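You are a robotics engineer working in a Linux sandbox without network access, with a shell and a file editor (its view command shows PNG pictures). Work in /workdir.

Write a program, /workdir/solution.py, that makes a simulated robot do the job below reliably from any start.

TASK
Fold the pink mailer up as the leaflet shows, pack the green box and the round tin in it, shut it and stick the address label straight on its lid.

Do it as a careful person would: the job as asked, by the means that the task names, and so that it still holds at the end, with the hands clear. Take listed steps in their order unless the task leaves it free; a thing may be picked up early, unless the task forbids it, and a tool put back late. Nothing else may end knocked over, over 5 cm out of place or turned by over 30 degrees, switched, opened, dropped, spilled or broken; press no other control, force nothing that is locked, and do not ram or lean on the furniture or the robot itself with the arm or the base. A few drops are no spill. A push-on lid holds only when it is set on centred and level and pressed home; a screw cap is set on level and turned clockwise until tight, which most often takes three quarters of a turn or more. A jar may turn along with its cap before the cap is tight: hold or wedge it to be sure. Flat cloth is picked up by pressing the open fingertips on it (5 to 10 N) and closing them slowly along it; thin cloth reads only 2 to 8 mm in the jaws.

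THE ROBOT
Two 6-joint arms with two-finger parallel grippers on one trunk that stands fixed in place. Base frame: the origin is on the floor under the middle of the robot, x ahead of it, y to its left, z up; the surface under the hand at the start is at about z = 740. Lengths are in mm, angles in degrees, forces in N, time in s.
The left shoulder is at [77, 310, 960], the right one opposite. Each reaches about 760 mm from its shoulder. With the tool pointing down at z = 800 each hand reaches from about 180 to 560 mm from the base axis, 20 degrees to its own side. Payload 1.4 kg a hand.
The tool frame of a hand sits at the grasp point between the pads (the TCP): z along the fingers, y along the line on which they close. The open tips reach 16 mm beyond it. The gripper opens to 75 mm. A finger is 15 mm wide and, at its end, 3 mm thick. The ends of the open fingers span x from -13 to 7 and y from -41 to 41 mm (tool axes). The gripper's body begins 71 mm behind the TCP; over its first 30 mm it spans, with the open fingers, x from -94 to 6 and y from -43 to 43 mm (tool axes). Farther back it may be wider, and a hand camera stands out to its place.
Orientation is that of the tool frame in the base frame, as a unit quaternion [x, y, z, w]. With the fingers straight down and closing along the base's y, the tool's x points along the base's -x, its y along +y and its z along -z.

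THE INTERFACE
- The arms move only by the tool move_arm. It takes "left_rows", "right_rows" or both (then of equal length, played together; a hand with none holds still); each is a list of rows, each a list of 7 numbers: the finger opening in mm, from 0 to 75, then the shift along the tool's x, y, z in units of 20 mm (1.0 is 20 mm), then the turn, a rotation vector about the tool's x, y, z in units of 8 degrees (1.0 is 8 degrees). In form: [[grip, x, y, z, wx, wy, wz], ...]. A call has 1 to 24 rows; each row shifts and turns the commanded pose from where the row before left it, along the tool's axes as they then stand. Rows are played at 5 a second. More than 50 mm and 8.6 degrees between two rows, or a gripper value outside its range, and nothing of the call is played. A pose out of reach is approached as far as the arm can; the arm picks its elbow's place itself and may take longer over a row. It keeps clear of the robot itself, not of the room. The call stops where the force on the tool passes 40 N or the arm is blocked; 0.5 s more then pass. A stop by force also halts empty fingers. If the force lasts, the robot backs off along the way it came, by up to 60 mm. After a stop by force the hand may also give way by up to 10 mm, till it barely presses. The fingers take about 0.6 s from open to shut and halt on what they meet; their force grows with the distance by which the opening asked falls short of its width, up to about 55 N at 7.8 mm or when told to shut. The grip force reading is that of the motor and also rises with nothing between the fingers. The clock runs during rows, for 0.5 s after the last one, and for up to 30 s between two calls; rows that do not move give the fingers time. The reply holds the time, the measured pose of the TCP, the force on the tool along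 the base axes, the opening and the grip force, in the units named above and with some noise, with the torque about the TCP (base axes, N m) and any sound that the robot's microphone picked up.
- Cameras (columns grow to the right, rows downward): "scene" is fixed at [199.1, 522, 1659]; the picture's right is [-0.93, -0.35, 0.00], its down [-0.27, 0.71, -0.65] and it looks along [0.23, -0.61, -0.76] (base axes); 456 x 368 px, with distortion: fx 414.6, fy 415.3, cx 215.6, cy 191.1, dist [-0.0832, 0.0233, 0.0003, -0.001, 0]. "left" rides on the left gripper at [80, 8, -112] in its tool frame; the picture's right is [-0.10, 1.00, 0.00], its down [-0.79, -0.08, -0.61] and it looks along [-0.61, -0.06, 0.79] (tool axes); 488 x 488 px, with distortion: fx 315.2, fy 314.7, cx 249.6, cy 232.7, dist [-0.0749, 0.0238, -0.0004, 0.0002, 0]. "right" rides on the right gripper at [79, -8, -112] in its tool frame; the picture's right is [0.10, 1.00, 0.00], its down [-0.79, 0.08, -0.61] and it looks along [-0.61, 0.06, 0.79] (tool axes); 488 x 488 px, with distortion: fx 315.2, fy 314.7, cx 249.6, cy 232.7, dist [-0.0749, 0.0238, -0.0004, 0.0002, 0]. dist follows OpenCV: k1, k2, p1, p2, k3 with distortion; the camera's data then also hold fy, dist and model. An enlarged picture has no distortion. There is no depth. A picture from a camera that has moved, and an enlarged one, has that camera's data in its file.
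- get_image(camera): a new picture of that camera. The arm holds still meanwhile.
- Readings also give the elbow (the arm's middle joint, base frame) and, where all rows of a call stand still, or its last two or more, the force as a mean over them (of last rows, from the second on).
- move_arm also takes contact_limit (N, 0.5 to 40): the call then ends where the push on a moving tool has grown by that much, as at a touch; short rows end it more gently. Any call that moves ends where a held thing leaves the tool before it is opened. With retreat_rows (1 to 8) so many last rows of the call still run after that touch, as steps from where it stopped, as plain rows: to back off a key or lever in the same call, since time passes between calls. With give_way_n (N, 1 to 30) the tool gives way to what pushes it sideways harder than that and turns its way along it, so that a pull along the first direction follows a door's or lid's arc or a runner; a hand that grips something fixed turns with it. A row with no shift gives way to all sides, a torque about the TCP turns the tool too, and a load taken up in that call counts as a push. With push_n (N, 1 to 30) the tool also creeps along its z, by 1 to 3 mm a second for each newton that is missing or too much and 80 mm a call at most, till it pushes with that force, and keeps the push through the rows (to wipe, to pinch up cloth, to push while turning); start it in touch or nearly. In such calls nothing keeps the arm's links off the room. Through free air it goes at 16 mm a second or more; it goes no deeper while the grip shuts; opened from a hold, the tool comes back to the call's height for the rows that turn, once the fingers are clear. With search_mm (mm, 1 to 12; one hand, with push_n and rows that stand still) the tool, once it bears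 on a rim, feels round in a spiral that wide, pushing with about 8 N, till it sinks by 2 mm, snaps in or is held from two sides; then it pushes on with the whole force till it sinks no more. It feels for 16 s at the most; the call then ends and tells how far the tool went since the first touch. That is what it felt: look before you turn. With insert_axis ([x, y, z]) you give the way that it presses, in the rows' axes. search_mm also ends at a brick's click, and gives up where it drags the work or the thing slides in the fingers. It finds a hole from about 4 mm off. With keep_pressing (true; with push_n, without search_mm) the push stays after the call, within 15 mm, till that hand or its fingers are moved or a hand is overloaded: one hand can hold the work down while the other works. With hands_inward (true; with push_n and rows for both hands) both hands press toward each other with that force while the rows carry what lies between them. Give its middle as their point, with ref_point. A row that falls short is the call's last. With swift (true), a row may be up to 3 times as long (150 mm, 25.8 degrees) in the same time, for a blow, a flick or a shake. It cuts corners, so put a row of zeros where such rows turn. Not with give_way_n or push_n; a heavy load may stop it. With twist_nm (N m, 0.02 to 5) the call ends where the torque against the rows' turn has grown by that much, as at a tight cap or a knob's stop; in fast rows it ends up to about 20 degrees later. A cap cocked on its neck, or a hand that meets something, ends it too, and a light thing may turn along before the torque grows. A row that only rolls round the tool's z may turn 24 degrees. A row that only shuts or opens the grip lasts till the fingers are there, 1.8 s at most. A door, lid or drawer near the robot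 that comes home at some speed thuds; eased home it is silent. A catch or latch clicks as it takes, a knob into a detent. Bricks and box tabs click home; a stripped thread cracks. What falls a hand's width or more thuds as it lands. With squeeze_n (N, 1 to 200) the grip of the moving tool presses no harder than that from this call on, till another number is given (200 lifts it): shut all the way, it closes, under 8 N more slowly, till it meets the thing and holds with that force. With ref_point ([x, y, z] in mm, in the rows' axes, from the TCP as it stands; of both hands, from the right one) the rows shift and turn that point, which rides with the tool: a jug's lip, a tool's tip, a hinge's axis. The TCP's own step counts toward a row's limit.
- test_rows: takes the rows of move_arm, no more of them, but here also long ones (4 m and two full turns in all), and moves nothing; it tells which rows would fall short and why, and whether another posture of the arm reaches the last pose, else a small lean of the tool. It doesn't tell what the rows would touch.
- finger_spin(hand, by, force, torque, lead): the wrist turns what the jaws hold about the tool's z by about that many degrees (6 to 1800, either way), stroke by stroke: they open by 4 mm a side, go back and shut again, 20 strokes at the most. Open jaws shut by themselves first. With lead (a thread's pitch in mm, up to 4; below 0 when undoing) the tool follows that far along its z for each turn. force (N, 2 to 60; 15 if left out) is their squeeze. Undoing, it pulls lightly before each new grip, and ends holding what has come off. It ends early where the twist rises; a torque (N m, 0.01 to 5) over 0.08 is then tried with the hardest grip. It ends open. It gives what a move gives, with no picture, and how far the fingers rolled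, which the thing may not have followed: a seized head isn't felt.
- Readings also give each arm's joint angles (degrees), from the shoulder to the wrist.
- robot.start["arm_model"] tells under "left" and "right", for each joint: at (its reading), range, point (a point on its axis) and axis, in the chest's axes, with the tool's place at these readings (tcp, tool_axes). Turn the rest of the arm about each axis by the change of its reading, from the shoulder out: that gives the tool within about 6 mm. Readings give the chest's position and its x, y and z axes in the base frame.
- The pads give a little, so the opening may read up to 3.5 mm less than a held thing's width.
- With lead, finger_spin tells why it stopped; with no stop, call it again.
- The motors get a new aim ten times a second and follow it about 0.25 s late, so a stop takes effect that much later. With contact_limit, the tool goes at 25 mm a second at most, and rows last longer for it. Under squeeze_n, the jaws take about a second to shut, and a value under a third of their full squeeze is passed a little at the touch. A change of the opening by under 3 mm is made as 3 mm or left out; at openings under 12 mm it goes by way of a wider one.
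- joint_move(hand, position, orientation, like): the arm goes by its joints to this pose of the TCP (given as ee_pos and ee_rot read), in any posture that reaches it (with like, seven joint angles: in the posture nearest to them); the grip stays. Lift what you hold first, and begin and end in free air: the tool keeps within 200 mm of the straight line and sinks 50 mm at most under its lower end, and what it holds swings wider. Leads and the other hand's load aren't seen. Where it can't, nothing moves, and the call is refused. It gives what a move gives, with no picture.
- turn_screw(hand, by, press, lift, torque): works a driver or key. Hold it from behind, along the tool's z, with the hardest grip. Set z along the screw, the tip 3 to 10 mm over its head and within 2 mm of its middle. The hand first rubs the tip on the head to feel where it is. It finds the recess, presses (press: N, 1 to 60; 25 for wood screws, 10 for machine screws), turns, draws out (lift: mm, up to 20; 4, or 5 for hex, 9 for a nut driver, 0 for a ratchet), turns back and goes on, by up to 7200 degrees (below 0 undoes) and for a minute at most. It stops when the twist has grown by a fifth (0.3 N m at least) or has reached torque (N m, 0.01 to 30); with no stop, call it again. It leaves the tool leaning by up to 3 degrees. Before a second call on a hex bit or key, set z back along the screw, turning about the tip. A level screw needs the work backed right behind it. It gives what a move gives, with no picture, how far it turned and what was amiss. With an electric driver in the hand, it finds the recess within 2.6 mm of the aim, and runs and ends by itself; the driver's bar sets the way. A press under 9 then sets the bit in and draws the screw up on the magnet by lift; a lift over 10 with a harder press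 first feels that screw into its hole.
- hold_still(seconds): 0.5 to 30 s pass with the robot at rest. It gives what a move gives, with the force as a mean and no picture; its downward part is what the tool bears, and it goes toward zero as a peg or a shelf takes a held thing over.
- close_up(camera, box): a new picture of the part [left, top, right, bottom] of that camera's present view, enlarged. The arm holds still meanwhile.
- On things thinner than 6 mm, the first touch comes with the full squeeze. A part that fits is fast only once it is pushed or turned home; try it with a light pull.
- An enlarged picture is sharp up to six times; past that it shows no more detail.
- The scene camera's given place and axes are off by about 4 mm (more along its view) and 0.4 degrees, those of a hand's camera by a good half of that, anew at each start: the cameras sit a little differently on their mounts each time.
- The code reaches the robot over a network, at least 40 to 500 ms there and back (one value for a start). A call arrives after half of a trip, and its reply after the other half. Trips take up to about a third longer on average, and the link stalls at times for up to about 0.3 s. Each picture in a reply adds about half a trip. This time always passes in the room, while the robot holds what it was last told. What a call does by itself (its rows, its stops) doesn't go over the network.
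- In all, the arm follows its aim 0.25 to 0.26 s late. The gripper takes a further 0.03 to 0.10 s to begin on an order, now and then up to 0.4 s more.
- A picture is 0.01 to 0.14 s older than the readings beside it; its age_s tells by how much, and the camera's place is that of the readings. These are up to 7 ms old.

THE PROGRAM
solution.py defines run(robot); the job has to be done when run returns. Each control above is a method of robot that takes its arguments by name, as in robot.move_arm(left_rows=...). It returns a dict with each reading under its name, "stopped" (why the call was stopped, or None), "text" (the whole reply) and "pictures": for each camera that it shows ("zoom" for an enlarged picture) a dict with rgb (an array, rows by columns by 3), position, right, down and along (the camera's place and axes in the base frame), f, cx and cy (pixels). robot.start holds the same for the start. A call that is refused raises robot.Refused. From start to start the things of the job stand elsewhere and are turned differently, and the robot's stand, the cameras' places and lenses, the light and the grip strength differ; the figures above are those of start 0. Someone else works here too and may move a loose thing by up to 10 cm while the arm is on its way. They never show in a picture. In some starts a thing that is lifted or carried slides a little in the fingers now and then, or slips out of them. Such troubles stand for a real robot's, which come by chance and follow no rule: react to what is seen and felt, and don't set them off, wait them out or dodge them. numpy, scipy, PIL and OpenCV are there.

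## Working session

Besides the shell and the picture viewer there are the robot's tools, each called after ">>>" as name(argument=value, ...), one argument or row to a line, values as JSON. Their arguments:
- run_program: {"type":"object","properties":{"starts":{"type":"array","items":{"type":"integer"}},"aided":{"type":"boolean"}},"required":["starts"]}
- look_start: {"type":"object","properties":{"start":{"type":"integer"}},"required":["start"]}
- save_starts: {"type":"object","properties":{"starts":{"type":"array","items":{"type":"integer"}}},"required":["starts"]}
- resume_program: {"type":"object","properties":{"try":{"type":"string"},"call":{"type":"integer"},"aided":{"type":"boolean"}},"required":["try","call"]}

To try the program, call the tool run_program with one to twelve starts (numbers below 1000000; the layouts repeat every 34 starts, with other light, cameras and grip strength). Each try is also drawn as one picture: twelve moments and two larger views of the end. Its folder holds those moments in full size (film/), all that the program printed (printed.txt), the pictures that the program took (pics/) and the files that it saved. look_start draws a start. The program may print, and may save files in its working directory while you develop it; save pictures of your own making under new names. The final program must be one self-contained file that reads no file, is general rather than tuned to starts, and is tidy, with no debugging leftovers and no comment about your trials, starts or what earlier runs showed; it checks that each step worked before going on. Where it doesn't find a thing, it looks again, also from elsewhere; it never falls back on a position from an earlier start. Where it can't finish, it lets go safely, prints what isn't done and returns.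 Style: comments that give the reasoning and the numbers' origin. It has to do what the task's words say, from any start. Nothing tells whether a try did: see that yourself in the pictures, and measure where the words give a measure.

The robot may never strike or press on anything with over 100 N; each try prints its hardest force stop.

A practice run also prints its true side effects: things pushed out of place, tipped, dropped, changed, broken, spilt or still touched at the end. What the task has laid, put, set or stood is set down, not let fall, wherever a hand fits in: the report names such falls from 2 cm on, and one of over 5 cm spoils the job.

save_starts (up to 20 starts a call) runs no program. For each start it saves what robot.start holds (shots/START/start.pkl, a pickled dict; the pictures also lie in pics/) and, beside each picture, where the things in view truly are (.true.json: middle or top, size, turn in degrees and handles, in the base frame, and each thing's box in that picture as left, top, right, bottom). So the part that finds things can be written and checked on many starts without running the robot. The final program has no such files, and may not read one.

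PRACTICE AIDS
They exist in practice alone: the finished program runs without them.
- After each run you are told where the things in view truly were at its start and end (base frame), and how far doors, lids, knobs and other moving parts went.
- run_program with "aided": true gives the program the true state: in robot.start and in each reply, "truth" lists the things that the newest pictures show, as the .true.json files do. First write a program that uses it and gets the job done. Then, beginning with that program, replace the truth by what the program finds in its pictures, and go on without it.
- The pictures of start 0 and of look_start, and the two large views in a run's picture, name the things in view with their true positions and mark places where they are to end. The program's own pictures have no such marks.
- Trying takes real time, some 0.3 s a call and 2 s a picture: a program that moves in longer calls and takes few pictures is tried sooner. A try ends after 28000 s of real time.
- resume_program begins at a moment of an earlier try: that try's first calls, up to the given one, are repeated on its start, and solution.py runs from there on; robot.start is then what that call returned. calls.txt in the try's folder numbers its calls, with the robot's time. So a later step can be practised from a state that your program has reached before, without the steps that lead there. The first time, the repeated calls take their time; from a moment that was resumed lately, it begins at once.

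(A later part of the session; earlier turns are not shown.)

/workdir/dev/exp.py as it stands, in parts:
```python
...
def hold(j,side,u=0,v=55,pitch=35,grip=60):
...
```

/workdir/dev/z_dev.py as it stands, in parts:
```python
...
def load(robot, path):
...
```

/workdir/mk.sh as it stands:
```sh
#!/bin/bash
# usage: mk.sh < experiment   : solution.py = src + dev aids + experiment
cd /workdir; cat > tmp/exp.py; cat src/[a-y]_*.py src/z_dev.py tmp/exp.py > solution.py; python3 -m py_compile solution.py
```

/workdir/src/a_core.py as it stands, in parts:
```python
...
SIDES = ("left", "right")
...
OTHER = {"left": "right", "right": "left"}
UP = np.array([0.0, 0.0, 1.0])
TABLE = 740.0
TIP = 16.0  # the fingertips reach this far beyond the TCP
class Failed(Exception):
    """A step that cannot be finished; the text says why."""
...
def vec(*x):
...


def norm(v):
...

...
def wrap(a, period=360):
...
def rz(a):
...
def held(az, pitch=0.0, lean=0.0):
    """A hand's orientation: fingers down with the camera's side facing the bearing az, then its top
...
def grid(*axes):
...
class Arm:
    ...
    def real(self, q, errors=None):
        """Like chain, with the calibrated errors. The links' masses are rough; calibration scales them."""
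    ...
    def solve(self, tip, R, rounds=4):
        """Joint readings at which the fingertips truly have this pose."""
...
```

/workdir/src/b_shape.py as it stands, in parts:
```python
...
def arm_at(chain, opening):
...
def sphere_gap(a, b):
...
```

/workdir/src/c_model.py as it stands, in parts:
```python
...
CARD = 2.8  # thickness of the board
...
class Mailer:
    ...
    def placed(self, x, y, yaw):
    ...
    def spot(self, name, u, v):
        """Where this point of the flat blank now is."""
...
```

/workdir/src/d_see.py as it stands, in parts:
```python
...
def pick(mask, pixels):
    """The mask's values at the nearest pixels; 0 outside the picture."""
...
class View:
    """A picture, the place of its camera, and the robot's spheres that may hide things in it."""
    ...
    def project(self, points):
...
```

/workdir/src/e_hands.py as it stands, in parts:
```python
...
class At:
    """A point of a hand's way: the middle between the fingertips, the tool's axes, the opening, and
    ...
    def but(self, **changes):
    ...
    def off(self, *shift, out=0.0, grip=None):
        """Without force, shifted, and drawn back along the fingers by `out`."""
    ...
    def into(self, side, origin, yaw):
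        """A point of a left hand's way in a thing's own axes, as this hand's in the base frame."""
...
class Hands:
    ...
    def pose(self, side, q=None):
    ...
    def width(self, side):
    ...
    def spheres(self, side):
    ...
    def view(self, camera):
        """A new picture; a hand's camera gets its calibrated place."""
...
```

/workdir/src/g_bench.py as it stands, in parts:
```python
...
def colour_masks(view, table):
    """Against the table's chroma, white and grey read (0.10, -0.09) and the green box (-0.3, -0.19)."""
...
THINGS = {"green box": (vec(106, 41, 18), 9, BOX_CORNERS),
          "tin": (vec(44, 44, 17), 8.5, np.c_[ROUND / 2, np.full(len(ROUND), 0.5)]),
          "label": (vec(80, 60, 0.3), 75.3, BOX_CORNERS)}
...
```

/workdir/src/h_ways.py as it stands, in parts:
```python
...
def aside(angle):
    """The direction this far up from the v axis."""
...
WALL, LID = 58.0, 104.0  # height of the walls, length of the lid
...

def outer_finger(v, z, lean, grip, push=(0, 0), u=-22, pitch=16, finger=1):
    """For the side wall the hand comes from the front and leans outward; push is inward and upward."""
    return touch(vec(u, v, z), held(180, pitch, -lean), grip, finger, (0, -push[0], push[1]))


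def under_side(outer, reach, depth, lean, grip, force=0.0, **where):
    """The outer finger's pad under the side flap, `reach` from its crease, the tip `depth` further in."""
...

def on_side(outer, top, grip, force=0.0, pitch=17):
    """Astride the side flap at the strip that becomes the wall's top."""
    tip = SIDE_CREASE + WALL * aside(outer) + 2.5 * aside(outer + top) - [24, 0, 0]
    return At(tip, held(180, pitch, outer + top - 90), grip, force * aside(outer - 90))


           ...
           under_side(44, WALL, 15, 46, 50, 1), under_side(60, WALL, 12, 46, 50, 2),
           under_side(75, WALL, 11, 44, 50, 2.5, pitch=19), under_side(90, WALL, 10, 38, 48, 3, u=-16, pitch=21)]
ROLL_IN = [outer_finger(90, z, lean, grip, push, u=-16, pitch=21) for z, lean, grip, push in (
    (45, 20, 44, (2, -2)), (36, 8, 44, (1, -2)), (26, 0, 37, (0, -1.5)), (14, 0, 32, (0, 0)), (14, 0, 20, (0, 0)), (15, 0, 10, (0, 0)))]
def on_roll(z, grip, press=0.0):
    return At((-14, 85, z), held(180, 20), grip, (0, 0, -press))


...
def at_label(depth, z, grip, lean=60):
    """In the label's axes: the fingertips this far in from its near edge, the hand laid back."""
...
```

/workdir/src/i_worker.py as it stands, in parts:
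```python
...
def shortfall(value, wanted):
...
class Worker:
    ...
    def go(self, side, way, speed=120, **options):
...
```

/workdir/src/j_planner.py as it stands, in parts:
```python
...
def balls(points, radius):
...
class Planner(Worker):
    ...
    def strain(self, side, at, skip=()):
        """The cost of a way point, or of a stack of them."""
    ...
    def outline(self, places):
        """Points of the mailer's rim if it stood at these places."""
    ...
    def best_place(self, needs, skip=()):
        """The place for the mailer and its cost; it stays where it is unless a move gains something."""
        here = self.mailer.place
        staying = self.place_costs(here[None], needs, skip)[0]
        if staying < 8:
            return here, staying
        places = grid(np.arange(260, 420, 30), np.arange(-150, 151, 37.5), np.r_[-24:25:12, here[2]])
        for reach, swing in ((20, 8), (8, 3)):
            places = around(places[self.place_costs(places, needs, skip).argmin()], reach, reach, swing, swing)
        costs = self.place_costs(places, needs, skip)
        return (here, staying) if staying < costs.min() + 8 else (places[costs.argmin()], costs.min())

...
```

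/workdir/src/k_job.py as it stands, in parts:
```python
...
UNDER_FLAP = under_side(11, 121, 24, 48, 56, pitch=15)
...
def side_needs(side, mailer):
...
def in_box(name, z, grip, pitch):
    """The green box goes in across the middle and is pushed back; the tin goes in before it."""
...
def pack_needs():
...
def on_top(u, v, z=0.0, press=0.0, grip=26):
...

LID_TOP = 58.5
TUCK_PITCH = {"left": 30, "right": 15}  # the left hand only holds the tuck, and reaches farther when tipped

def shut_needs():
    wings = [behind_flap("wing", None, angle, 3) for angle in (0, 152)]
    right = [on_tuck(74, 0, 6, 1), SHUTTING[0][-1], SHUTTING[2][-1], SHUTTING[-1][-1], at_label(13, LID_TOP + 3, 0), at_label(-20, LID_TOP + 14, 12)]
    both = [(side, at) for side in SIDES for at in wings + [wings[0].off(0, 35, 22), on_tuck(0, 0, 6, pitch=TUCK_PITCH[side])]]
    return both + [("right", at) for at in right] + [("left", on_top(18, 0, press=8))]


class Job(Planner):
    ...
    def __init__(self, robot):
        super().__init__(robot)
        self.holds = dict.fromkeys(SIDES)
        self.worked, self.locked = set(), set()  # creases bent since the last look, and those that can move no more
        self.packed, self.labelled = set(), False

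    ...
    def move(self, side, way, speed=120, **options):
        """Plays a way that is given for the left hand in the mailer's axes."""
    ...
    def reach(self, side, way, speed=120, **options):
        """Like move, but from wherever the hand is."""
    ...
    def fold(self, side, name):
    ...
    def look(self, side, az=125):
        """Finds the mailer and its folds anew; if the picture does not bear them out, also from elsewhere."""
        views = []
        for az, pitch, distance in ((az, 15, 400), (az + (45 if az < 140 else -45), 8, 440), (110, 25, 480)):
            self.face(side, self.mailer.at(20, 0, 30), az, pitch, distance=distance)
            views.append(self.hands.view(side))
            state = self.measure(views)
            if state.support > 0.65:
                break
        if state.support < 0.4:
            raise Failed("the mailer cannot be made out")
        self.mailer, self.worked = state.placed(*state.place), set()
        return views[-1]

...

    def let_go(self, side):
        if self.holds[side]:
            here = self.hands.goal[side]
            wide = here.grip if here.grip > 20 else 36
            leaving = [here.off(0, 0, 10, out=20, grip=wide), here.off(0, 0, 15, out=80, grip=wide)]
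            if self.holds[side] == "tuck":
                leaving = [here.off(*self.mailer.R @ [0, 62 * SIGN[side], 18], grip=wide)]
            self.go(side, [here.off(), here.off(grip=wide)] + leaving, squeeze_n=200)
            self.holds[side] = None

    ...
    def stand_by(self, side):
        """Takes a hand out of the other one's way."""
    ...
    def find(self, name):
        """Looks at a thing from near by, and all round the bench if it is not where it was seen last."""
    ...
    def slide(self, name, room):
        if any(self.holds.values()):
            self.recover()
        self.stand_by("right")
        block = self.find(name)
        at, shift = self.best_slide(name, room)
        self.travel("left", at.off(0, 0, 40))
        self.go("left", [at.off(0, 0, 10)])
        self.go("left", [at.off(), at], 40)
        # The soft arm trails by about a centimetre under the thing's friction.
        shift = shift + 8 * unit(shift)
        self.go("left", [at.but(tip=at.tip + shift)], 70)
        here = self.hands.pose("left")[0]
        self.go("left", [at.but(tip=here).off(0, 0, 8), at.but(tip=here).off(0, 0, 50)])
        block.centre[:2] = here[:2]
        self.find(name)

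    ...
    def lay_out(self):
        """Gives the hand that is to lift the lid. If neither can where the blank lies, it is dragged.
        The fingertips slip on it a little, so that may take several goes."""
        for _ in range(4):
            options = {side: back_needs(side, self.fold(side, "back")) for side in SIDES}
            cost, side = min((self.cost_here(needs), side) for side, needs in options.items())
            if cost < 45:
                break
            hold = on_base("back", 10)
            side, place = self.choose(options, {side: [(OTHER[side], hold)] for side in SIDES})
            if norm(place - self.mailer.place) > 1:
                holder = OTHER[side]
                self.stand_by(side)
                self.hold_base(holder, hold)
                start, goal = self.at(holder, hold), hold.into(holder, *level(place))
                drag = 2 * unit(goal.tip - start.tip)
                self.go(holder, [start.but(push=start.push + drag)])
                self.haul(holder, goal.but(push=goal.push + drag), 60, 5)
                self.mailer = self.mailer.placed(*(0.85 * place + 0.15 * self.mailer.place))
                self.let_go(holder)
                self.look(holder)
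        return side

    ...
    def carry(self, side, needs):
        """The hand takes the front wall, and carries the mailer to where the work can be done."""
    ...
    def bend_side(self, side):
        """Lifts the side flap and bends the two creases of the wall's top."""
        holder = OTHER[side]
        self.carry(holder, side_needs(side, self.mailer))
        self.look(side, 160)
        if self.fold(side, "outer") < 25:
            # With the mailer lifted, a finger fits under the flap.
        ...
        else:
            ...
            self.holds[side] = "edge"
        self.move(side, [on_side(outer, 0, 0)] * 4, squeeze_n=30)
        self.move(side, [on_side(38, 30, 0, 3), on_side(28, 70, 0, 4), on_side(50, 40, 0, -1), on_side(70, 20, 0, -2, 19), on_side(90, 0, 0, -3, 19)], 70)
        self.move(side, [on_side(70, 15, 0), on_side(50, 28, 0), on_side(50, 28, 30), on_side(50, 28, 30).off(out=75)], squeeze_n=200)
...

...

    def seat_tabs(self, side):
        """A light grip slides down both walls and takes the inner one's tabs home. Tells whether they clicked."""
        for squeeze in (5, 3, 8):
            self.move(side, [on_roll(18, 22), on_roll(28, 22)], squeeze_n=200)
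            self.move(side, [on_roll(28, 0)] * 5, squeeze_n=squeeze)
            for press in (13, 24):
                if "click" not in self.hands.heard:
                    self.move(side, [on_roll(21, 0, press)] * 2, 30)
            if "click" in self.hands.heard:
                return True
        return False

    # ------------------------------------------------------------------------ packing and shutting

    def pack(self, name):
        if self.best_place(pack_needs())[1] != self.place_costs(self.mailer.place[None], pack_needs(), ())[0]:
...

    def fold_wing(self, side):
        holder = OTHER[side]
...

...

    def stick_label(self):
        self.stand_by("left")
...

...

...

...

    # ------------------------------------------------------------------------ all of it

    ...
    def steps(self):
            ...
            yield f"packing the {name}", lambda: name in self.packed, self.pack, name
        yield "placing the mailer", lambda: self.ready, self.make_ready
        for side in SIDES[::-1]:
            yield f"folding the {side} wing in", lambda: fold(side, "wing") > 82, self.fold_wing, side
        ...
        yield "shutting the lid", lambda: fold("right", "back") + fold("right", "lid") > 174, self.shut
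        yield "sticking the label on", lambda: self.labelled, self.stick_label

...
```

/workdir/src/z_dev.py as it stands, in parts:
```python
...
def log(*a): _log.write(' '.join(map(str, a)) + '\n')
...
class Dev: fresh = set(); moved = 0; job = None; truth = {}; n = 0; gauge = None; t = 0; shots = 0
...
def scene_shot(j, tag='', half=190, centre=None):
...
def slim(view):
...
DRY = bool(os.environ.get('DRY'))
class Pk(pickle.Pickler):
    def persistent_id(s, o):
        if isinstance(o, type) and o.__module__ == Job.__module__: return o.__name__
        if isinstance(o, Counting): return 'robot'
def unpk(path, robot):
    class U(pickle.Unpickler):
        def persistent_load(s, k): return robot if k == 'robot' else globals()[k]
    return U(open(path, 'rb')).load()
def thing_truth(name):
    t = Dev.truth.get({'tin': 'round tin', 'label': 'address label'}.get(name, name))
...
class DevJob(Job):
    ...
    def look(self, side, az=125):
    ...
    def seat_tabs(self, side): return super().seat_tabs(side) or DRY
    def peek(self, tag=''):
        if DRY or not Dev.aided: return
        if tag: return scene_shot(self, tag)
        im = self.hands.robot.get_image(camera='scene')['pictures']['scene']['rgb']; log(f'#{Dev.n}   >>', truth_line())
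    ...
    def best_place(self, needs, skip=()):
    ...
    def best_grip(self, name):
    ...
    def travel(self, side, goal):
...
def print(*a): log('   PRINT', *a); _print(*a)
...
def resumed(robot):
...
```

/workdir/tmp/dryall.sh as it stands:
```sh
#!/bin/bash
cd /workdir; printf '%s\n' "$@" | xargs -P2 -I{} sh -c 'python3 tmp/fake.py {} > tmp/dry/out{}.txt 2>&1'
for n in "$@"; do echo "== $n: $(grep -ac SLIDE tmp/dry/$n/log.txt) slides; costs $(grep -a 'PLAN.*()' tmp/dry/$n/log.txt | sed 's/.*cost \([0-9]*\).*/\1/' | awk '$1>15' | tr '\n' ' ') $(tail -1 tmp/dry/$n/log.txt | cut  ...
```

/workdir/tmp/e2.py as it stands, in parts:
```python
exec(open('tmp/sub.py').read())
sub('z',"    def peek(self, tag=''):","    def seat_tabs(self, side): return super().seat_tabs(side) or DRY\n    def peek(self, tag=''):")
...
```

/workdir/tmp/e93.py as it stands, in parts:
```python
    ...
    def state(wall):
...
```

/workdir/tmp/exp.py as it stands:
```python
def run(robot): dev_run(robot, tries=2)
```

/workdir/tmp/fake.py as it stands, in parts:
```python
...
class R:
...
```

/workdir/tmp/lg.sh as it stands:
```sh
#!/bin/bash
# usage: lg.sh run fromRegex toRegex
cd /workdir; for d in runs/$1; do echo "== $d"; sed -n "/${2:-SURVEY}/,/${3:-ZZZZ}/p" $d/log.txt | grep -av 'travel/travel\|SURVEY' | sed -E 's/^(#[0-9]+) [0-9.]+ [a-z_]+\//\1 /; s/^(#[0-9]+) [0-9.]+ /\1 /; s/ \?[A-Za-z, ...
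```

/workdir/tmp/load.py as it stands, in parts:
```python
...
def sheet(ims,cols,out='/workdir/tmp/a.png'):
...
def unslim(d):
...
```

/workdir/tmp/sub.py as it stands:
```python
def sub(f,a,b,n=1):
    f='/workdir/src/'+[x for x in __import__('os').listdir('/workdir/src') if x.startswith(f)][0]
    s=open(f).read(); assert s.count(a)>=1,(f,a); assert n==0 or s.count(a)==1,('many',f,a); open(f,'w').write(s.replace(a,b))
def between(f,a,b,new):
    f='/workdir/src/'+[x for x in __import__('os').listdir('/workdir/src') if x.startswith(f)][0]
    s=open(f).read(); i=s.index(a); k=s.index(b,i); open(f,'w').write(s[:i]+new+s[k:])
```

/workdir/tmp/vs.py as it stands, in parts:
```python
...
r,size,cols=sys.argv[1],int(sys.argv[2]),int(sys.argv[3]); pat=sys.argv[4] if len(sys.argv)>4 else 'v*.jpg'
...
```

```bash
cd /workdir && cat > tmp/e3.py <<'EOF'
exec(open('tmp/sub.py').read())
sub('k','''    def let_go(self, side):''','''    def grasp(self, side, squeeze=200):
        """Shuts the jaws, which takes its time under a limited squeeze. Gives the width of what they hold."""
        for _ in range(4):
            self.go(side, [self.hands.goal[side].but(grip=0)] * 4, squeeze_n=squeeze)
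            if self.hands.reply[side + "_grip_force"] > min(squeeze / 2, 20) or self.hands.width(side) < 0.5:
                break
        return self.hands.width(side)

    def let_go(self, side):''')
sub('j','if staying < 8:','if staying < 15:')
sub('j','costs.min() + 8 else','costs.min() + 12 else')
EOF
python3 tmp/e3.py && ./mk.sh <<'EOF'
def run(robot):
    j = resumed(robot); j.cheat = False; side, holder = 'left', 'right'
    def shots():
        scene_shot(j, 's', 150, j.mailer.at(0, 90, 90)); im = j.hands.view('right').rgb; cv2.imwrite(f'v{Dev.n:03d}r.jpg', im[..., ::-1])
    j.carry(holder, side_needs(side, j.mailer)); j.look(side, 160)
    held_down = j.hands.goal[holder]
    j.reach(side, [UNDER_FLAP.off(0, 38, 74), UNDER_FLAP.off(0, 38, 4)])
    j.go(holder, [held_down.off(0, 0, 33)]); j.move(side, [UNDER_FLAP], 60); j.go(holder, [held_down.off(), held_down], 50)
    j.move(side, [under_side(outer, 121, 24, 46, 44, 1.5) for outer in (20, 32, 44)] + [under_side(45, WALL, -2, 45, 40, 1.5)], 80); shots()
    j.move(side, [on_side(45, 0, 0)] * 4, squeeze_n=30)
    for at in [on_side(38, 30, 0, 3), on_side(28, 70, 0, 4), on_side(50, 40, 0, -1), on_side(70, 20, 0, -2, 19), on_side(90, 0, 0, -3, 19)]:
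        j.move(side, [at], 70); shots()
EOF
cat tmp/vs.py
```

```text
import sys,glob,cv2,numpy as np
exec(open('/workdir/tmp/load.py').read())
r,size,cols=sys.argv[1],int(sys.argv[2]),int(sys.argv[3]); pat=sys.argv[4] if len(sys.argv)>4 else 'v*.jpg'
ims=[]
for f in sorted(glob.glob(f'/workdir/runs/{r}/{pat}')):
    im=cv2.imread(f); ims.append(label(cv2.resize(im,(size,size*im.shape[0]//im.shape[1]),interpolation=cv2.INTER_AREA),f.split('/')[-2][9:]+' '+f.split('/')[-1][1:-4]))
sheet(ims,cols)
```

>>> resume_program(
  try="099_start218",
  call=252,
  aided=true,
)

```text
start 218: the program ran to its end; ended at 431 s after 35 calls; force stops 0; side effects: mo mailer front is still touched; mo mailer left side is still touched; mo mailer left roll is still touched; mo mailer left inner is still touched; picture: runs/100_start218/film.png
truly, at the start (base frame, mm): pink mailer middle [321.0, -39.0, 741.0], turned -86.0 degrees; green box middle [362.0, 203.0, 749.0], turned -12.0 degrees; pink mailer inside top [325.0, -39.0, 743.0], turned -86.0 degrees; round tin middle [467.0, 218.0, 748.0], turned 32.0 degrees; address label middle [453.0, -302.0, 815.0], turned -99.0 degrees; blue plug middle [345.0, 551.0, 747.0], turned -174.0 degrees; green plug middle [305.0, 561.0, 747.0], turned -9.0 degrees; blue plug middle [385.0, 551.0, 747.0], turned -150.0 degrees; green plug middle [265.0, 561.0, 747.0], turned -12.0 degrees; blue lead middle [365.0, 428.0, 743.0]; green lead middle [285.0, 428.0, 743.0]; pink mailer right outer wall middle [330.0, -156.0, 741.0], turned to -0.0 degrees (shut 90.0, open 0.0); portable welder middle [474.0, 620.0, 776.0], turned -90.0 degrees; stylus stand middle [480.0, 460.0, 797.0], turned -90.0 degrees;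 pink mailer right wall top middle [332.0, -189.0, 741.0], turned to 0.0 degrees (shut 90.0, open 0.0); pink mailer right front ear middle [248.0, -154.0, 741.0], turned to -0.0 degrees (shut 90.0, open 0.0)
truly, at the end (base frame, mm): pink mailer middle [356.0, -112.0, 743.0], turned -97.0 degrees; green box middle [362.0, 203.0, 749.0], turned -12.0 degrees; pink mailer inside top [360.0, -112.0, 744.0], turned -97.0 degrees; round tin middle [467.0, 218.0, 748.0], turned 32.0 degrees; address label middle [453.0, -302.0, 815.0], turned -99.0 degrees; pink mailer left wall top middle [366.0, -24.0, 804.0], turned to 1.1 degrees (shut 90.0, open 0.0); pink mailer left inner wall middle [365.0, -24.0, 836.0], turned to -1.8 degrees (shut 90.0, open 0.0); pink mailer left front ear middle [336.0, -25.0, 770.0], turned to 93.5 degrees (shut 90.0, open 0.0); pink mailer left outer wall middle [366.0, -24.0, 772.0], turned to 90.5 degrees (shut 90.0, open 0.0); pink mailer front wall middle [302.0, -105.0, 770.0], turned to 90.1 degrees (shut 90.0, open 0.0); pink mailer right inner wall middle [345.0, -192.0, 773.0], turned to 97.9 degrees (shut 90.0, open 0.0); pink mailer right wall top middle [343.0, -196.0, 801.0], turned to 81.3 degrees (shut 90.0, open 0.0); pink mailer right outer wall middle [344.0, -199.0, 772.0], turned to 89.6 degrees (shut 90.0, open 0.0); pink mailer left back ear middle [396.0, -32.0, 772.0], turned to 91.3 degrees (shut 90.0, open 0.0); pink mailer left lid wing middle [418.0, -21.0, 855.0], turned to 5.9 degrees (shut 90.0, open 0.0); pink mailer back wall middle [409.0, -119.0, 773.0], turned to 89.3 degrees (shut 90.0, open 0.0)
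truly, parts that move: pink mailer right outer wall turns from 90 (shut) to 0 (open) degrees: -0 at the start, -0 to 90.4 on the way, 89.6 at the end; pink mailer right wall top turns from 90 (shut) to 0 (open) degrees: 0 at the start, 0 to 99 on the way, 81.3 at the end; pink mailer right front ear turns from 90 (shut) to 0 (open) degrees: -0 at the start, -0 to 90.2 on the way, 89.5 at the end; pink mailer left front ear turns from 90 (shut) to 0 (open) degrees: 93.7 at the start, 93.5 to 93.7 on the way, 93.5 at the end; pink mailer front wall turns from 90 (shut) to 0 (open) degrees: 87.9 at the start, 86.2 to 90.2 on the way, 90.1 at the end; pink mailer left outer wall turns from 90 (shut) to 0 (open) degrees: 0.4 at the start, 0.4 to 90.5 on the way, 90.5 at the end; pink mailer left back ear turns from 90 (shut) to 0 (open) degrees: 86.6 at the start, 86.5 to 91.3 on the way, 91.3 at the end; pink mailer left wall top turns from 90 (shut) to 0 (open) degrees: -0 at the start, -0 to 69.5 on the way, 1.1 at the end
```

```bash
cd /workdir && W=150 tmp/lg.sh "100*218" 'LOOK' 'ZZZ' | sed -E 's/ (L|R)(fe|be)=[0-9]+//g; s/ R[oti]=[0-9]+//g' | tail -14; python3 tmp/vs.py '100*218' 300 6
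```

```text
#268 _run_code R6 at [-53.5 -41.1 36.1] d [-2.4 -2.5 -1.3] r [-0.7 0.4 -0.2] F [0.7 0.7 9.9] w 2.4 g 58 
#269 _run_code L8 at [-20.9 119 58.1] d [1.1 1.4 1.1] r [-0.1 -0.2 0 ] F [-3.4 3 1.8] w 40.8 
#270 >> s [354.2 -115.4 -7.1] tilt 0 F=89 Lo=43
#272 _run_code L4 at [-26.2 135.5 37.9] d [-2.2 4.5 -6.3] r [0.9 0.3 0.5] F [-0.6 -1.3 -0.1] w 6.4 g 0 
#273 _run_code L4 at [-24.9 129.2 44.9] d [-0.9 -5.8 5.5] r [-2.2 0.4 0 ] F [0.8 -1.1 1.5] w 3.0 g 31 
#274 >> s [355.2 -116.4 -7.1] tilt 0 F=89 B=89 Lo=50 Lt=18 Lw=6
#276 _run_code L5 at [-25.8 139 34.6] d [-1.8 -0.2 3.5] r [-1 0.7 0.6] F [-1.1 1.3 4.1] w 4.8 g 34 
#277 >> s [355.2 -115.4 -7.1] tilt 0 F=89 B=89 Lo=32 Lt=70 Lw=6
#279 _run_code L2 at [-25.9 125.3 50.5] d [-1.9 -0.3 2.2] r [-0.3 0 0.3] F [0.8 -1 -1.6] w 3.0 g 27 
#280 >> s [355.2 -115.4 -7.1] tilt 1 F=89 B=89 Lo=52 Lt=42 Li=-4 Lw=6
#282 _run_code L2 at [-27.4 104.4 60.9] d [-3.4 -3.7 2.5] r [-0.7 0.7 -0.6] F [-3.2 5.4 -0.5] w 2.8 g 25 
#283 >> s [355.2 -116.4 -7.1] tilt 2 F=90 B=89 Lo=74 Lt=18 Li=-3 Lw=6
#285 _run_code L2 at [-28.3 88 62.6] d [-4.3 -0.3 0.7] r [-0.5 1.1 -0.6] F [-5.6 8.5 -0.3] w 2.8 g 26 
#286 >> s [355.2 -116.4 -7.1] tilt 1 F=90 B=89 Lo=90 Lw=6
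```

View /workdir/tmp/a.png

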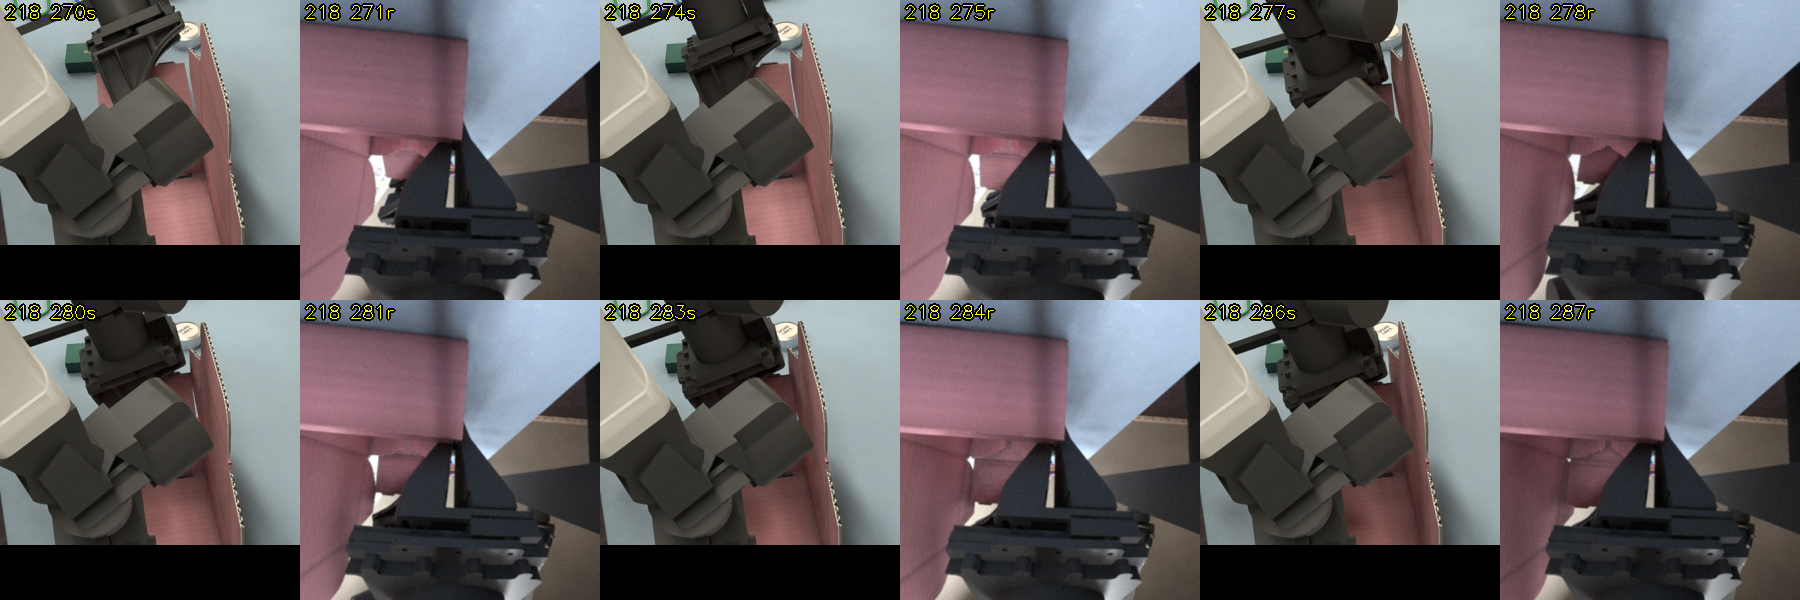

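```bash
cd /workdir && cat > tmp/t2.py <<'EOF'
exec(open('tmp/load.py').read())
class U(pickle.Unpickler):
    def persistent_load(s,k): return None if k=='robot' else Job if k=='DevJob' else globals()[k]
j,d=U(open('runs/099_start218/ck15.pkl','rb')).load()
ims=[]
for n in (338,384,450,468,487):
    r=pickle.load(open(f'runs/099_start218/look{n:04d}.pkl','rb')); v=unslim(r['views'][-1]); M=colour_masks(v,j.table[v.side])
    im=v.rgb[...,::-1].copy(); ims.append(im[:330])
    o=np.zeros_like(im); o[M['green box']>0]=(0,255,0); o[M['tin']]=(255,0,0); o[M['label']]+=np.uint8((0,0,255)); ims.append(o[:330])
    print(n,[(k,b and (np.round(b.centre),round(b.yaw),round(b.misfit,1))) for k in ('green box','tin') for b in [spot(v,M,k,TABLE+CARD)]])
sheet([cv2.resize(i,None,fx=.75,fy=.75) for i in ims[::2]+ims[1::2]],5)
EOF
python3 tmp/t2.py
```

```text
338 [('green box', None), ('tin', None)]
384 [('green box', None), ('tin', None)]
450 [('green box', None), ('tin', None)]
468 [('green box', None), ('tin', None)]
487 [('green box', None), ('tin', None)]
```

View /workdir/tmp/a.png

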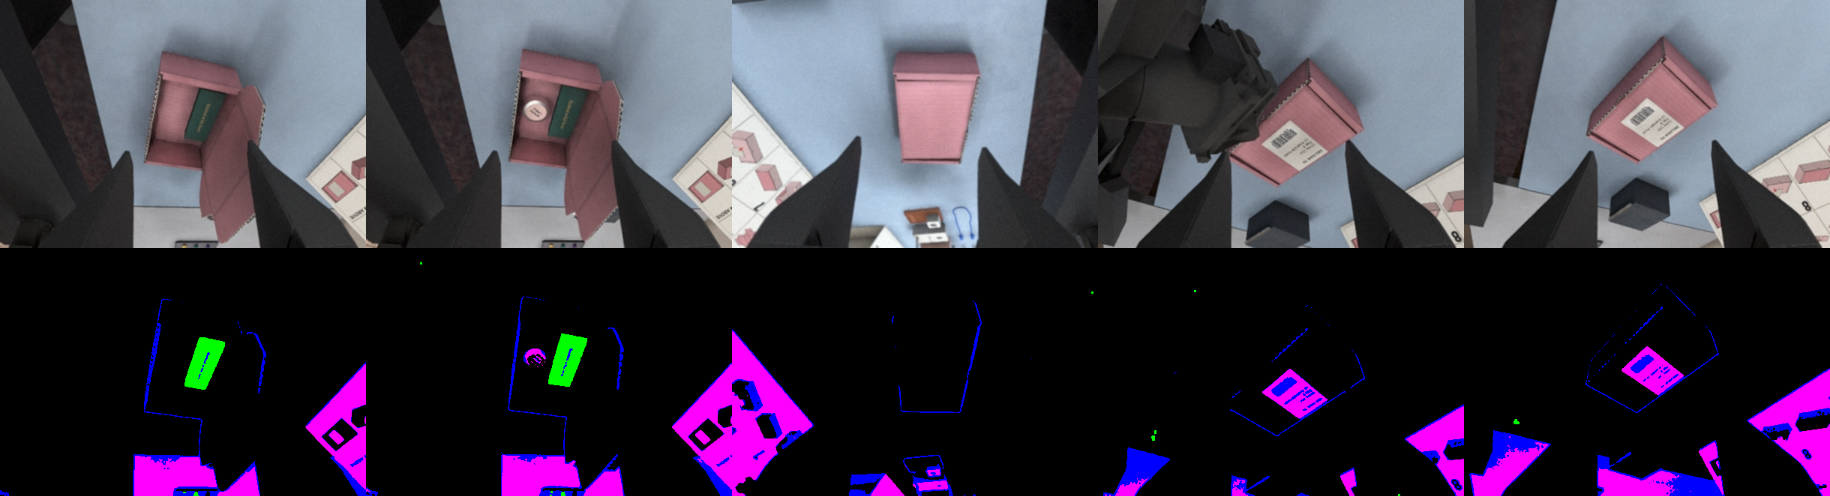

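```bash
cd /workdir && cat > tmp/e4.py <<'EOF'
exec(open('tmp/sub.py').read())
# side flap
sub('h','def on_side(outer, top, grip, force=0.0, pitch=17):','def on_side(outer, top, grip, force=0.0, pitch=19):')
sub('h','2.5 * aside(outer + top) - [24, 0, 0]','4.5 * aside(outer + top) - [28, 0, 0]')
sub('h','def outer_finger(v, z, lean, grip, push=(0, 0), u=-22, pitch=16, finger=1):','def outer_finger(v, z, lean, grip, push=(0, 0), u=-26, pitch=17, finger=1):')
sub('h','2.5, pitch=19), under_side(90, WALL, 10, 38, 48, 3, u=-16, pitch=21)]','2.5, pitch=20), under_side(90, WALL, 10, 38, 48, 3, u=-20, pitch=22)]')
sub('h','push, u=-16, pitch=21) for','push, u=-20, pitch=22) for')
sub('h','At((-14, 85, z), held(180, 20)','At((-17, 85, z), held(180, 21)')
sub('k','on_side(90, 0, 0, -3, 19)','on_side(90, 0, 0, -3, 21)',0)
sub('k','on_side(70, 20, 0, -2, 19)','on_side(70, 20, 0, -2, 21)')
sub('k','[under_side(45, WALL, -2, 45, 40, 1.5)]','[under_side(45, WALL, -4, 45, 40, 1.5)]')
sub('k','''        self.move(side, [on_side(outer, 0, 0)] * 4, squeeze_n=30)
''','''        self.move(side, [on_side(outer, 0, 14, -1)])
        if not 0.8 < self.grasp(side, 30) < 5:
            raise Failed("the side flap is not in the jaws")
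''')
between('k','    def seat_tabs','    # ------------------------------------------------------------------------ packing','''    def seat_tabs(self, side):
        """A light grip slides down both walls, which are 9.4 mm thick together, and takes the inner
        one's tabs home. Tells whether they clicked."""
        for grip in (8.0, 7.2, 8.8):
            self.move(side, [on_roll(18, 22), on_roll(28, 22)], squeeze_n=200)
            self.move(side, [on_roll(28, opening) for opening in (17, 13, grip, grip)])
            for at in (on_roll(21, grip, 13), on_roll(21, grip, 22), on_roll(16, 14, 5)):
                if "click" not in self.hands.heard:
                    self.move(side, [at] * 2, 30)
            if "click" in self.hands.heard:
                return True
        return False

''')
between('k','    def pack(self','    def fold_wing','''    def bring(self, needs):
        """Carries the made-up mailer to where the work can be done, unless it stands there."""
        if norm(self.best_place(needs)[0] - self.mailer.place) > 1:
            self.carry("right", needs)
        self.stand_by("right")

    def inside(self, name):
        """Looks whether a thing lies in the mailer: a third of its top must show over the base.
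        The tin's bright lid mirrors the pink walls, so it is told by brightness."""
        view = self.look("left", 100)
        pixels = view.project(grid(np.arange(-46, 47, 2), np.arange(-70, 59, 2), [20]) @ self.mailer.R.T + self.mailer.origin)
        green = pick(colour_masks(view, self.table["left"])["green box"], pixels) > 0
        light = pick(view.rgb[..., 1], pixels)
        shown = green if name == "green box" else light > 1.4 * np.median(light[~green])
        return 4 * shown.sum() > np.prod(THINGS[name][0][:2]) / 3

    def pick_up(self, name):
        """Gives the pitch with which the hand holds the thing."""
        block = self.find(name)
        for _ in range(2):
            if self.best_grip(name)[2] > 45:
                block = self.slide(name, self.outline(self.mailer.place))
        grip, pitch, _ = self.best_grip(name)
        self.travel("left", grip.off(0, 0, 70))
        view = self.hands.view("left")
        top = view.project(block.centre + (grid([-0.3, 0, 0.3], [-0.25, 0, 0.25], [0.5]) * block.size) @ rz(block.yaw).T)
        if pick(colour_masks(view, self.table["left"])["bare"], top).mean() > 0.3:
            raise Failed(f"the {name} has been moved")
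        self.go("left", [grip.off(0, 0, 26), grip], 80)
        self.holds["left"] = name
        if not 36 < self.grasp("left", 15) < 47:
            raise Failed(f"the {name} is not in the jaws")
        self.go("left", [grip.off(0, 0, 70, grip=0)])
        self.load["left"] = balls((np.outer([-0.5, 0, 0.5], rz(block.yaw)[:, 0]) * (block.size[0] - block.size[1]) + 5 * UP) @ grip.R + TIP * UP, 24)
        del self.bench.blocks[name]
        return pitch

    def put_in(self, name, pitch):
        self.reach("left", [in_box(name, 100, 0, pitch)])
        if self.hands.width("left") < 36:
            raise Failed(f"the {name} slipped out")
        self.move("left", [in_box(name, 30, 0, pitch), in_box(name, 7, 0, pitch)], 80)
        self.load["left"] = np.zeros((0, 4))
        self.move("left", [in_box(name, 7, 56, pitch)] * 3 + [in_box(name, 32, 56, pitch)], squeeze_n=200)
        if name == "green box":
            stick = At((-28, 0, 10), held(90), 0)
            self.move("left", [in_box(name, 32, 0, pitch), stick.off(0, 0, 22), stick])
            self.move("left", [At((3, 0, 10), held(90, 0, 8), 0, (1.5, 0, 0))], 60)
            self.move("left", [stick.off(18, 0, 2), stick.off(18, 0, 90)])
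        else:
            self.move("left", [in_box(name, 100, 56, pitch)])
        self.holds["left"] = None

    def pack(self, name):
        self.bring(pack_needs())
        if not self.inside(name):
            self.put_in(name, self.pick_up(name))
            if not self.inside(name):
                raise Failed(f"the {name} does not show in the mailer")
        self.packed.add(name)

''')
sub('k','''        block.centre[:2] = here[:2]
        self.find(name)''','''        block.centre[:2] = here[:2]
        return self.find(name)''')
sub('k','''        holder = OTHER[side]
        if self.holds[holder] != "tuck":
''','''        holder = OTHER[side]
        if self.holds[holder] != "tuck":
            if max(self.fold(each, "wing") for each in SIDES) < 60:
                self.bring(shut_needs())
''')
between('k','    def stick_label','    # ------------------------------------------------------------------------ all of it','''    def lay_label(self):
        self.stand_by("left")
        label = self.find("label")

        def at_feeder(depth, z, grip, lean):
            return at_label(depth, z, grip, lean).into("right", label.centre, label.yaw)

        # The flatter the hand lies the less it bends the label, but the nearer its wrist comes to the stand.
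        lean = min((60, 52, 45, 40), key=lambda lean: self.strain("right", at_feeder(-22, 2, 30, lean), ("label", "feeder")) - lean / 2)
        self.travel("right", at_feeder(-24, 25, 30, lean))
        self.go("right", [at_feeder(-22, 2, 30, lean), at_feeder(12, 2, 30, lean)], 60)
        self.go("right", [at_feeder(12, 3, grip, lean) for grip in (15, 0, 0)], squeeze_n=200)
        self.go("right", [at_feeder(8, 25, 0, lean), at_feeder(-5, 70, 0, lean)], 50)
        self.reach("right", [over_lid(12, 85, 0), over_lid(25, 50, 0)], 50)
        self.peek("held")
        self.move("right", [over_lid(24, 38, 0)], 50)
        self.move("right", [over_lid(17, 22, 0), over_lid(13, 8, 0), over_lid(12, 3, 0)], 40)
        # The glue holds on to the lower finger, so the other hand keeps the label down while that one leaves.
        other = self.hands.spheres("right")

        def cost(at):
            at, arm = self.at("left", at), self.hands.arm["left"]
            return self.strain("left", at) + shortfall(sphere_gap(arm_at(arm.real(arm.solve(at.tip, at.R)), at.grip), other), 35) ** 2 / 4

        press = min((on_top(14, 0, press=8).but(R=held(*pose)) for pose in grid([90, 110], [6, 25, 35], [0, -10])), key=cost)
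        self.reach("left", [press.off(0, 50, 80), press.off(0, 0, 25)])
        self.move("left", [press.off(), press], 40)
        self.move("right", [over_lid(15, 8, 12)] * 3, 40)
        self.move("right", [over_lid(4, 9, 12), over_lid(-8, 10, 12), over_lid(-24, 16, 12)], 30)
        self.move("left", [press.off(), press.off(0, 0, 30), press.off(0, 90, 90)])
        self.move("right", [over_lid(-30, 45, 12, 55)])
        self.stand_by("right")
        self.look("left", 100)

    def label_on_lid(self):
        """Where the last look shows the label on the lid, as (u, v, skew); None if it does not."""
        spots = grid(np.arange(-50, 51, 2), np.arange(-74, 75, 2), [LID_TOP])
        pixels = self.view.project(spots @ self.mailer.R.T + self.mailer.origin)
        white = (pick(~self.view.pink & ~self.view.dark, pixels) > 0).astype(np.uint8).reshape(51, -1)
        white = cv2.morphologyEx(white, cv2.MORPH_OPEN, np.ones((5, 5))).ravel() > 0
        if 4 * white.sum() > 2400:  # half of the label
            middle, _, skew = cv2.minAreaRect(spots[white, :2].astype(np.float32))
            return vec(*middle, wrap(skew, 90))

    def rub_label(self):
        self.stand_by("right")
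        u, v, skew = self.label_on_lid()
        self.travel("left", self.at("left", on_top(u + 18, v, 40)))
        for w in v + vec(0, 19, -19):
            self.move("left", [on_top(u + 18, w, 12), on_top(u + 22, w), on_top(u + 22, w, press=4), on_top(u - 22, w, press=4),
                               on_top(u - 22, w), on_top(u - 22, w, 12)], 60)
        self.move("left", [on_top(u - 10, v, 70)])
        self.look("left", 100)
        self.rubbed = self.label_on_lid() is not None

''')
sub('k','''LID_TOP = 58.5
''','''def over_lid(depth, z, grip, lean=60):
    """The hand that holds the label; where the label first touches, it slides some 6 mm on."""
    return at_label(depth - 5, LID_TOP + z, grip, lean)


LID_TOP = 58.5
''')
sub('k','at_label(13, LID_TOP + 3, 0), at_label(-20, LID_TOP + 14, 12)]','over_lid(12, 3, 0), over_lid(-24, 16, 12)]')
sub('k','self.packed, self.labelled = set(), False','self.packed, self.rubbed, self.view = set(), False, None')
sub('k','''        self.mailer, self.worked = state.placed(*state.place), set()
        return views[-1]''','''        self.mailer, self.worked, self.view = state.placed(*state.place), set(), views[-1]
        return self.view''')
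sub('k','''        yield "placing the mailer", lambda: self.ready, self.make_ready
''','')
s=open('src/k_job.py').read(); i=s.index('        yield "sticking the label on"')
open('src/k_job.py','w').write(s[:i]+'''        yield "laying the label on", lambda: self.label_on_lid() is not None, self.lay_label
        yield "rubbing the label down", lambda: self.rubbed, self.rub_label
''')
sub('z',"    def peek(self, tag=''):\n        if DRY or not Dev.aided: return\n","""    def inside(self, name):
        if DRY: self.look('left', 100); return name not in self.bench.blocks
        out = super().inside(name); log('   INSIDE', name, out); return out
    def label_on_lid(self):
        if DRY: Dev.lab = getattr(Dev, 'lab', 0) + 1; return vec(0, 0, 0) if Dev.lab > 1 else None
        out = super().label_on_lid(); log('   LABEL', out); return out
    def peek(self, tag=''):
        if tag == 'held' and not DRY: pickle.dump(dict(view=slim(self.hands.view('right')), pose=self.hands.pose('right'), place=self.mailer.place), open('held.pkl', 'wb')); return
        if DRY or not Dev.aided: return
""")
sub('z',"        if isinstance(o, Counting): return 'robot'","        if isinstance(o, Counting): return 'robot'\n        if isinstance(o, View): return ('view', slim(o))")
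sub('z',"        def persistent_load(s, k): return robot if k == 'robot' else globals()[k]","""        def persistent_load(s, k):
            if not isinstance(k, tuple): return robot if k == 'robot' else globals()[k]
            d = k[1]; return View(dict(rgb=d['rgb'], position=d['eye'], right=d['R'][:, 0], down=d['R'][:, 1], along=d['R'][:, 2], f=d['focal'][0], fy=d['focal'][1], cx=d['middle'][0], cy=d['middle'][1], dist=d['dist']), d['robot'])""")
EOF
python3 tmp/e4.py && echo "def run(robot): dev_run(robot, tries=3)" | ./mk.sh && cat tmp/fake.py | head -50
```

```text
"""kinematic stand-in for the robot, to catch slips before a real run"""
import pickle,sys,os,runpy,numpy as np
os.environ['DRY']='1'; n=int(sys.argv[1]); os.makedirs(f'/workdir/tmp/dry/{n}',exist_ok=True); os.chdir(f'/workdir/tmp/dry/{n}')
G=runpy.run_path('/workdir/solution.py'); G=G['run'].__globals__; globals().update({k:v for k,v in G.items() if not k.startswith('__') and k!='n'})
st=pickle.load(open(f'/workdir/shots/{n}/start.pkl','rb'))
class R:
    start=st; Refused=RuntimeError
    def __init__(s):
        s.arm={k:Arm(st,k) for k in SIDES}; s.r=dict(st); s.r.update(stopped=None,text='t:'); s.r.pop('pictures')
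        for a in s.arm.values(): a.errors=a.errors*0
    def q(s,k): return np.array(s.r[k+'_joint angles'])[Arm.USED]
    def joint_move(s,**k): return dict(s.r)
    def hold_still(s,seconds): s.r['t']+=seconds; return dict(s.r)
    def move_arm(s,**kw):
        for k in SIDES:
            if k+'_rows' in kw:
                p,Q=s.arm[k].chain(s.q(k))[:2]; lim=3 if kw.get('swift') else 1
                for r in kw[k+'_rows']:
                    r=np.array(r); assert norm(r[1:4])<=2.5*lim and norm(r[4:])<=1.075*lim and 0<=r[0]<=75,r
                    p=p+Q@r[1:4]*20; Q=Q@turn(r[4:]*8)
                s.r[k+'_grip_force']=float(os.environ.get('GF',9)); s.r[k+'_joint angles']=np.insert(s.arm[k].solve(p+16*Q[:,2],Q),2,0); s.r[k+'_width']=max(r[0],42 if G['Dev'].job and G['Dev'].job.holds[k] in ('tin','green box') or G['Dev'].step.startswith('packing') and k=='left' else 2.3); nrow=len(kw[k+'_rows'])
        s.r['t']=round(s.r['t']+nrow*.2+.8,1); return dict(s.r)
    def get_image(s,camera):
        pic=dict(st['pictures'][camera]); s.r['t']=round(s.r['t']+.4,1)
        if camera!='scene':
            p0,R0=s.arm[camera].chain(np.array(st[camera+'_joint angles'])[Arm.USED])[:2]; p,Q=s.arm[camera].chain(s.q(camera))[:2]
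            pic['position']=p+Q@R0.T@(pic['position']-p0)
            for k in('right','down','along'): pic[k]=Q@R0.T@pic[k]
        return dict(s.r,pictures={camera:pic})
        v=View(pic,np.zeros((1,4))); im=np.zeros((v.rgb.shape[0]*2,v.rgb.shape[1]*2,3),'u1')+np.uint8([155,168,184])
        for name,(Q,t) in M.frames.items():
            c=PANELS[name].corners; c=np.vstack([np.linspace(a,b,6) for a,b in zip(c,np.roll(c,-1,0))])+[0,0,1.4]
            cv2.fillPoly(im,[np.round(v.project(c@Q.T+t)*2+.5).astype('i4')],(210,152,156))
        pic['rgb']=cv2.resize(im,None,fx=.5,fy=.5,interpolation=cv2.INTER_AREA)
        return dict(s.r,pictures={camera:pic})
    def close_up(s,camera,box): r=s.get_image(camera); r['pictures']={'zoom':r['pictures'][camera]}; return r
T={t['name']:t for c in('scene','left','right') for t in json.load(open(f'/workdir/shots/{n}/pics/000_{c}.true.json'))['things']}
M=Mailer((*T['pink mailer']['centre'][:2],740),rz(T['pink mailer']['yaw']+90))
G['M_'][0]=M; st['truth']=list(T.values()); G['run'](R())
```

```bash
cd /workdir && cat > tmp/e5.py <<'EOF'
exec(open('tmp/sub.py').read())
sub('k','''        view = self.hands.view("left")
        top = view.project(block.centre + (grid([-0.3, 0, 0.3], [-0.25, 0, 0.25], [0.5]) * block.size) @ rz(block.yaw).T)
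        if pick(colour_masks(view, self.table["left"])["bare"], top).mean() > 0.3:
            raise''','''        if self.gone(block):
            raise''')
sub('k','''    def pick_up(self, name):''','''    def gone(self, block):
        """A last look before the fingers go down: does bare table show where the thing was?"""
        view = self.hands.view("left")
        top = block.centre + (grid([-0.3, 0, 0.3], [-0.25, 0, 0.25], [0.5]) * block.size) @ rz(block.yaw).T
        return pick(colour_masks(view, self.table["left"])["bare"], view.project(top)).mean() > 0.3

    def pick_up(self, name):''')
sub('z',"    def inside(self, name):","    def gone(self, block): return not DRY and super().gone(block)\n    def inside(self, name):")
EOF
python3 tmp/e5.py && echo "def run(robot): dev_run(robot, tries=3)" | ./mk.sh && time tmp/dryall.sh $(seq 0 33) | sed 's/===== END.*//; s/#[0-9]* //' | paste -sd' ' | fold -w 220
```

```text
== 0: 1 slides; costs         1    PRINT ck(way, "tip")) == 1: 0 slides; costs         1    PRINT ck(way, "tip")) == 2: 0 slides; costs 153 136         1    PRINT ck(way, "tip")) == 3: 0 slides; costs         1    PRINT 
ck(way, "tip")) == 4: 0 slides; costs         1    PRINT ck(way, "tip")) == 5: 0 slides; costs         1    PRINT ck(way, "tip")) == 6: 0 slides; costs         1    PRINT ck(way, "tip")) == 7: 1 slides; costs 114        
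 1    PRINT ck(way, "tip")) == 8: 1 slides; costs         1    PRINT ck(way, "tip")) == 9: 0 slides; costs 179 86         1    PRINT ck(way, "tip")) == 10: 0 slides; costs 44 20 27 27 27     PRINT FAILED folding the left
 ears in       1    ! travel: the right hand has no free way to [ 407. -157.  832.] margin -6 gaps [ 88.6 158.  267.5  42.5  33.9] from [171.8  92.8 132.1 203.       2    ! travel: the right hand has no free way to [ 407
. -157.  832.] margin -6 gaps [ 88.6 158.  268.7  42.5  33.9] from [156.2 170.8 318.   81.       1    PRINT FAILED folding the left ears in       3    PRINT folding the left ears in: the right hand has no free way to [ 4
07. -157.  832.] == 11: 0 slides; costs 20 99         1    PRINT ck(way, "tip")) == 12: 0 slides; costs 28 29         1    PRINT ck(way, "tip")) == 13: 0 slides; costs         1    PRINT ck(way, "tip")) == 14: 0 slides; 
costs 18 30         1    PRINT ck(way, "tip")) == 15: 0 slides; costs 60 148 118 120         1    PRINT ck(way, "tip")) == 16: 0 slides; costs         1    PRINT ck(way, "tip")) == 17: 1 slides; costs         1    PRINT 
ck(way, "tip")) == 18: 0 slides; costs         1    PRINT ck(way, "tip")) == 19: 1 slides; costs 101 155 42 42 24         1    PRINT ck(way, "tip")) == 20: 0 slides; costs         1    PRINT ck(way, "tip")) == 21: 0 slid
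es; costs         1    PRINT ck(way, "tip")) == 22: 0 slides; costs 25         1    PRINT ck(way, "tip")) == 23: 0 slides; costs         1    PRINT ck(way, "tip")) == 24: 1 slides; costs         1    PRINT ck(way, "tip")
) == 25: 0 slides; costs 17 38         1    PRINT ck(way, "tip")) == 26: 1 slides; costs 72 70         1    PRINT ck(way, "tip")) == 27: 0 slides; costs 134 25 169 82         1    PRINT ck(way, "tip")) == 28: 0 slides; c
osts         1    PRINT ck(way, "tip")) == 29: 0 slides; costs         1    PRINT ck(way, "tip")) == 30: 0 slides; costs 39 219         1    PRINT ck(way, "tip")) == 31: 1 slides; costs 38 84 47 17         1    PRINT ck(
way, "tip")) == 32: 2 slides; costs 110 62         1    PRINT ck(way, "tip")) == 33: 0 slides; costs 19 141 60         1    PRINT ck(way, "tip"))
real	1m14.818s
user	2m25.190s
sys	0m1.937s
```

```bash
cd /workdir && tail -18 tmp/dry/5/log.txt | cut -c1-170; grep -n "def solve" -A16 src/a_core.py
```

```text
                     ~~~~~~~~~~~~~~~~^^^^^^^^^^^^^^^^^^
  File "/workdir/solution.py", line 749, in track
    return Track(self.arm[side], rows)
  File "/workdir/solution.py", line 679, in __init__
    rests = arm.nearest(arm.solve(stack(way, "tip"), stack(way, "R")), stack(way, "tip"))
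                        ~~~~~~~~~^^^^^^^^^^^^^^^^^^^^^^^^^^^^^^^^^^^^
  File "/workdir/solution.py", line 184, in solve
    q = wanted = self.ideal(tip - TIP * R[..., 2], R)
                                        ~^^^^^^^^
IndexError: index 2 is out of bounds for axis 0 with size 0

   PRINT ck(way, "tip"))
                        ~~~~~~~~~^^^^^^^^^^^^^^^^^^^^^^^^^^^^^^^^^^^^
  File "/workdir/solution.py", line 184, in solve
    q = wanted = self.ideal(tip - TIP * R[..., 2], R)
                                        ~^^^^^^^^
IndexError: index 2 is out of bounds for axis 0 with size 0

182:    def solve(self, tip, R, rounds=4):
183-        """Joint readings at which the fingertips truly have this pose."""
184-        q = wanted = self.ideal(tip - TIP * R[..., 2], R)
185-        for _ in range(rounds):
186-            q = q + wrap(wanted - self.ideal(*self.real(q)[:2])).clip(-12, 12)
187-        return np.where(wanted[..., 2:3] < self.bend + 8, wanted, q)
188-
189-    def lead(self, q, push, twist=(0, 0, 0)):
190-        """The joints are springs: for a force at the fingertips the command must run ahead this far."""
191-        p, R, P, A = self.chain(q)
192-        torque = apply(cross(A, (p + TIP * R[..., 2])[..., None, :] - P), push) + apply(A, twist)
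193-        return np.degrees(torque / 1000 / self.STIFFNESS)
194-
195-    def allowed(self, q):
196-        """The nearest joint angles that the arm can take."""
197-        return q.clip(np.maximum(self.range[:, 0] + 0.5, [-360, -360, self.bend + 6, -360, -360, -360]), self.range[:, 1] - 0.5)
198-
```

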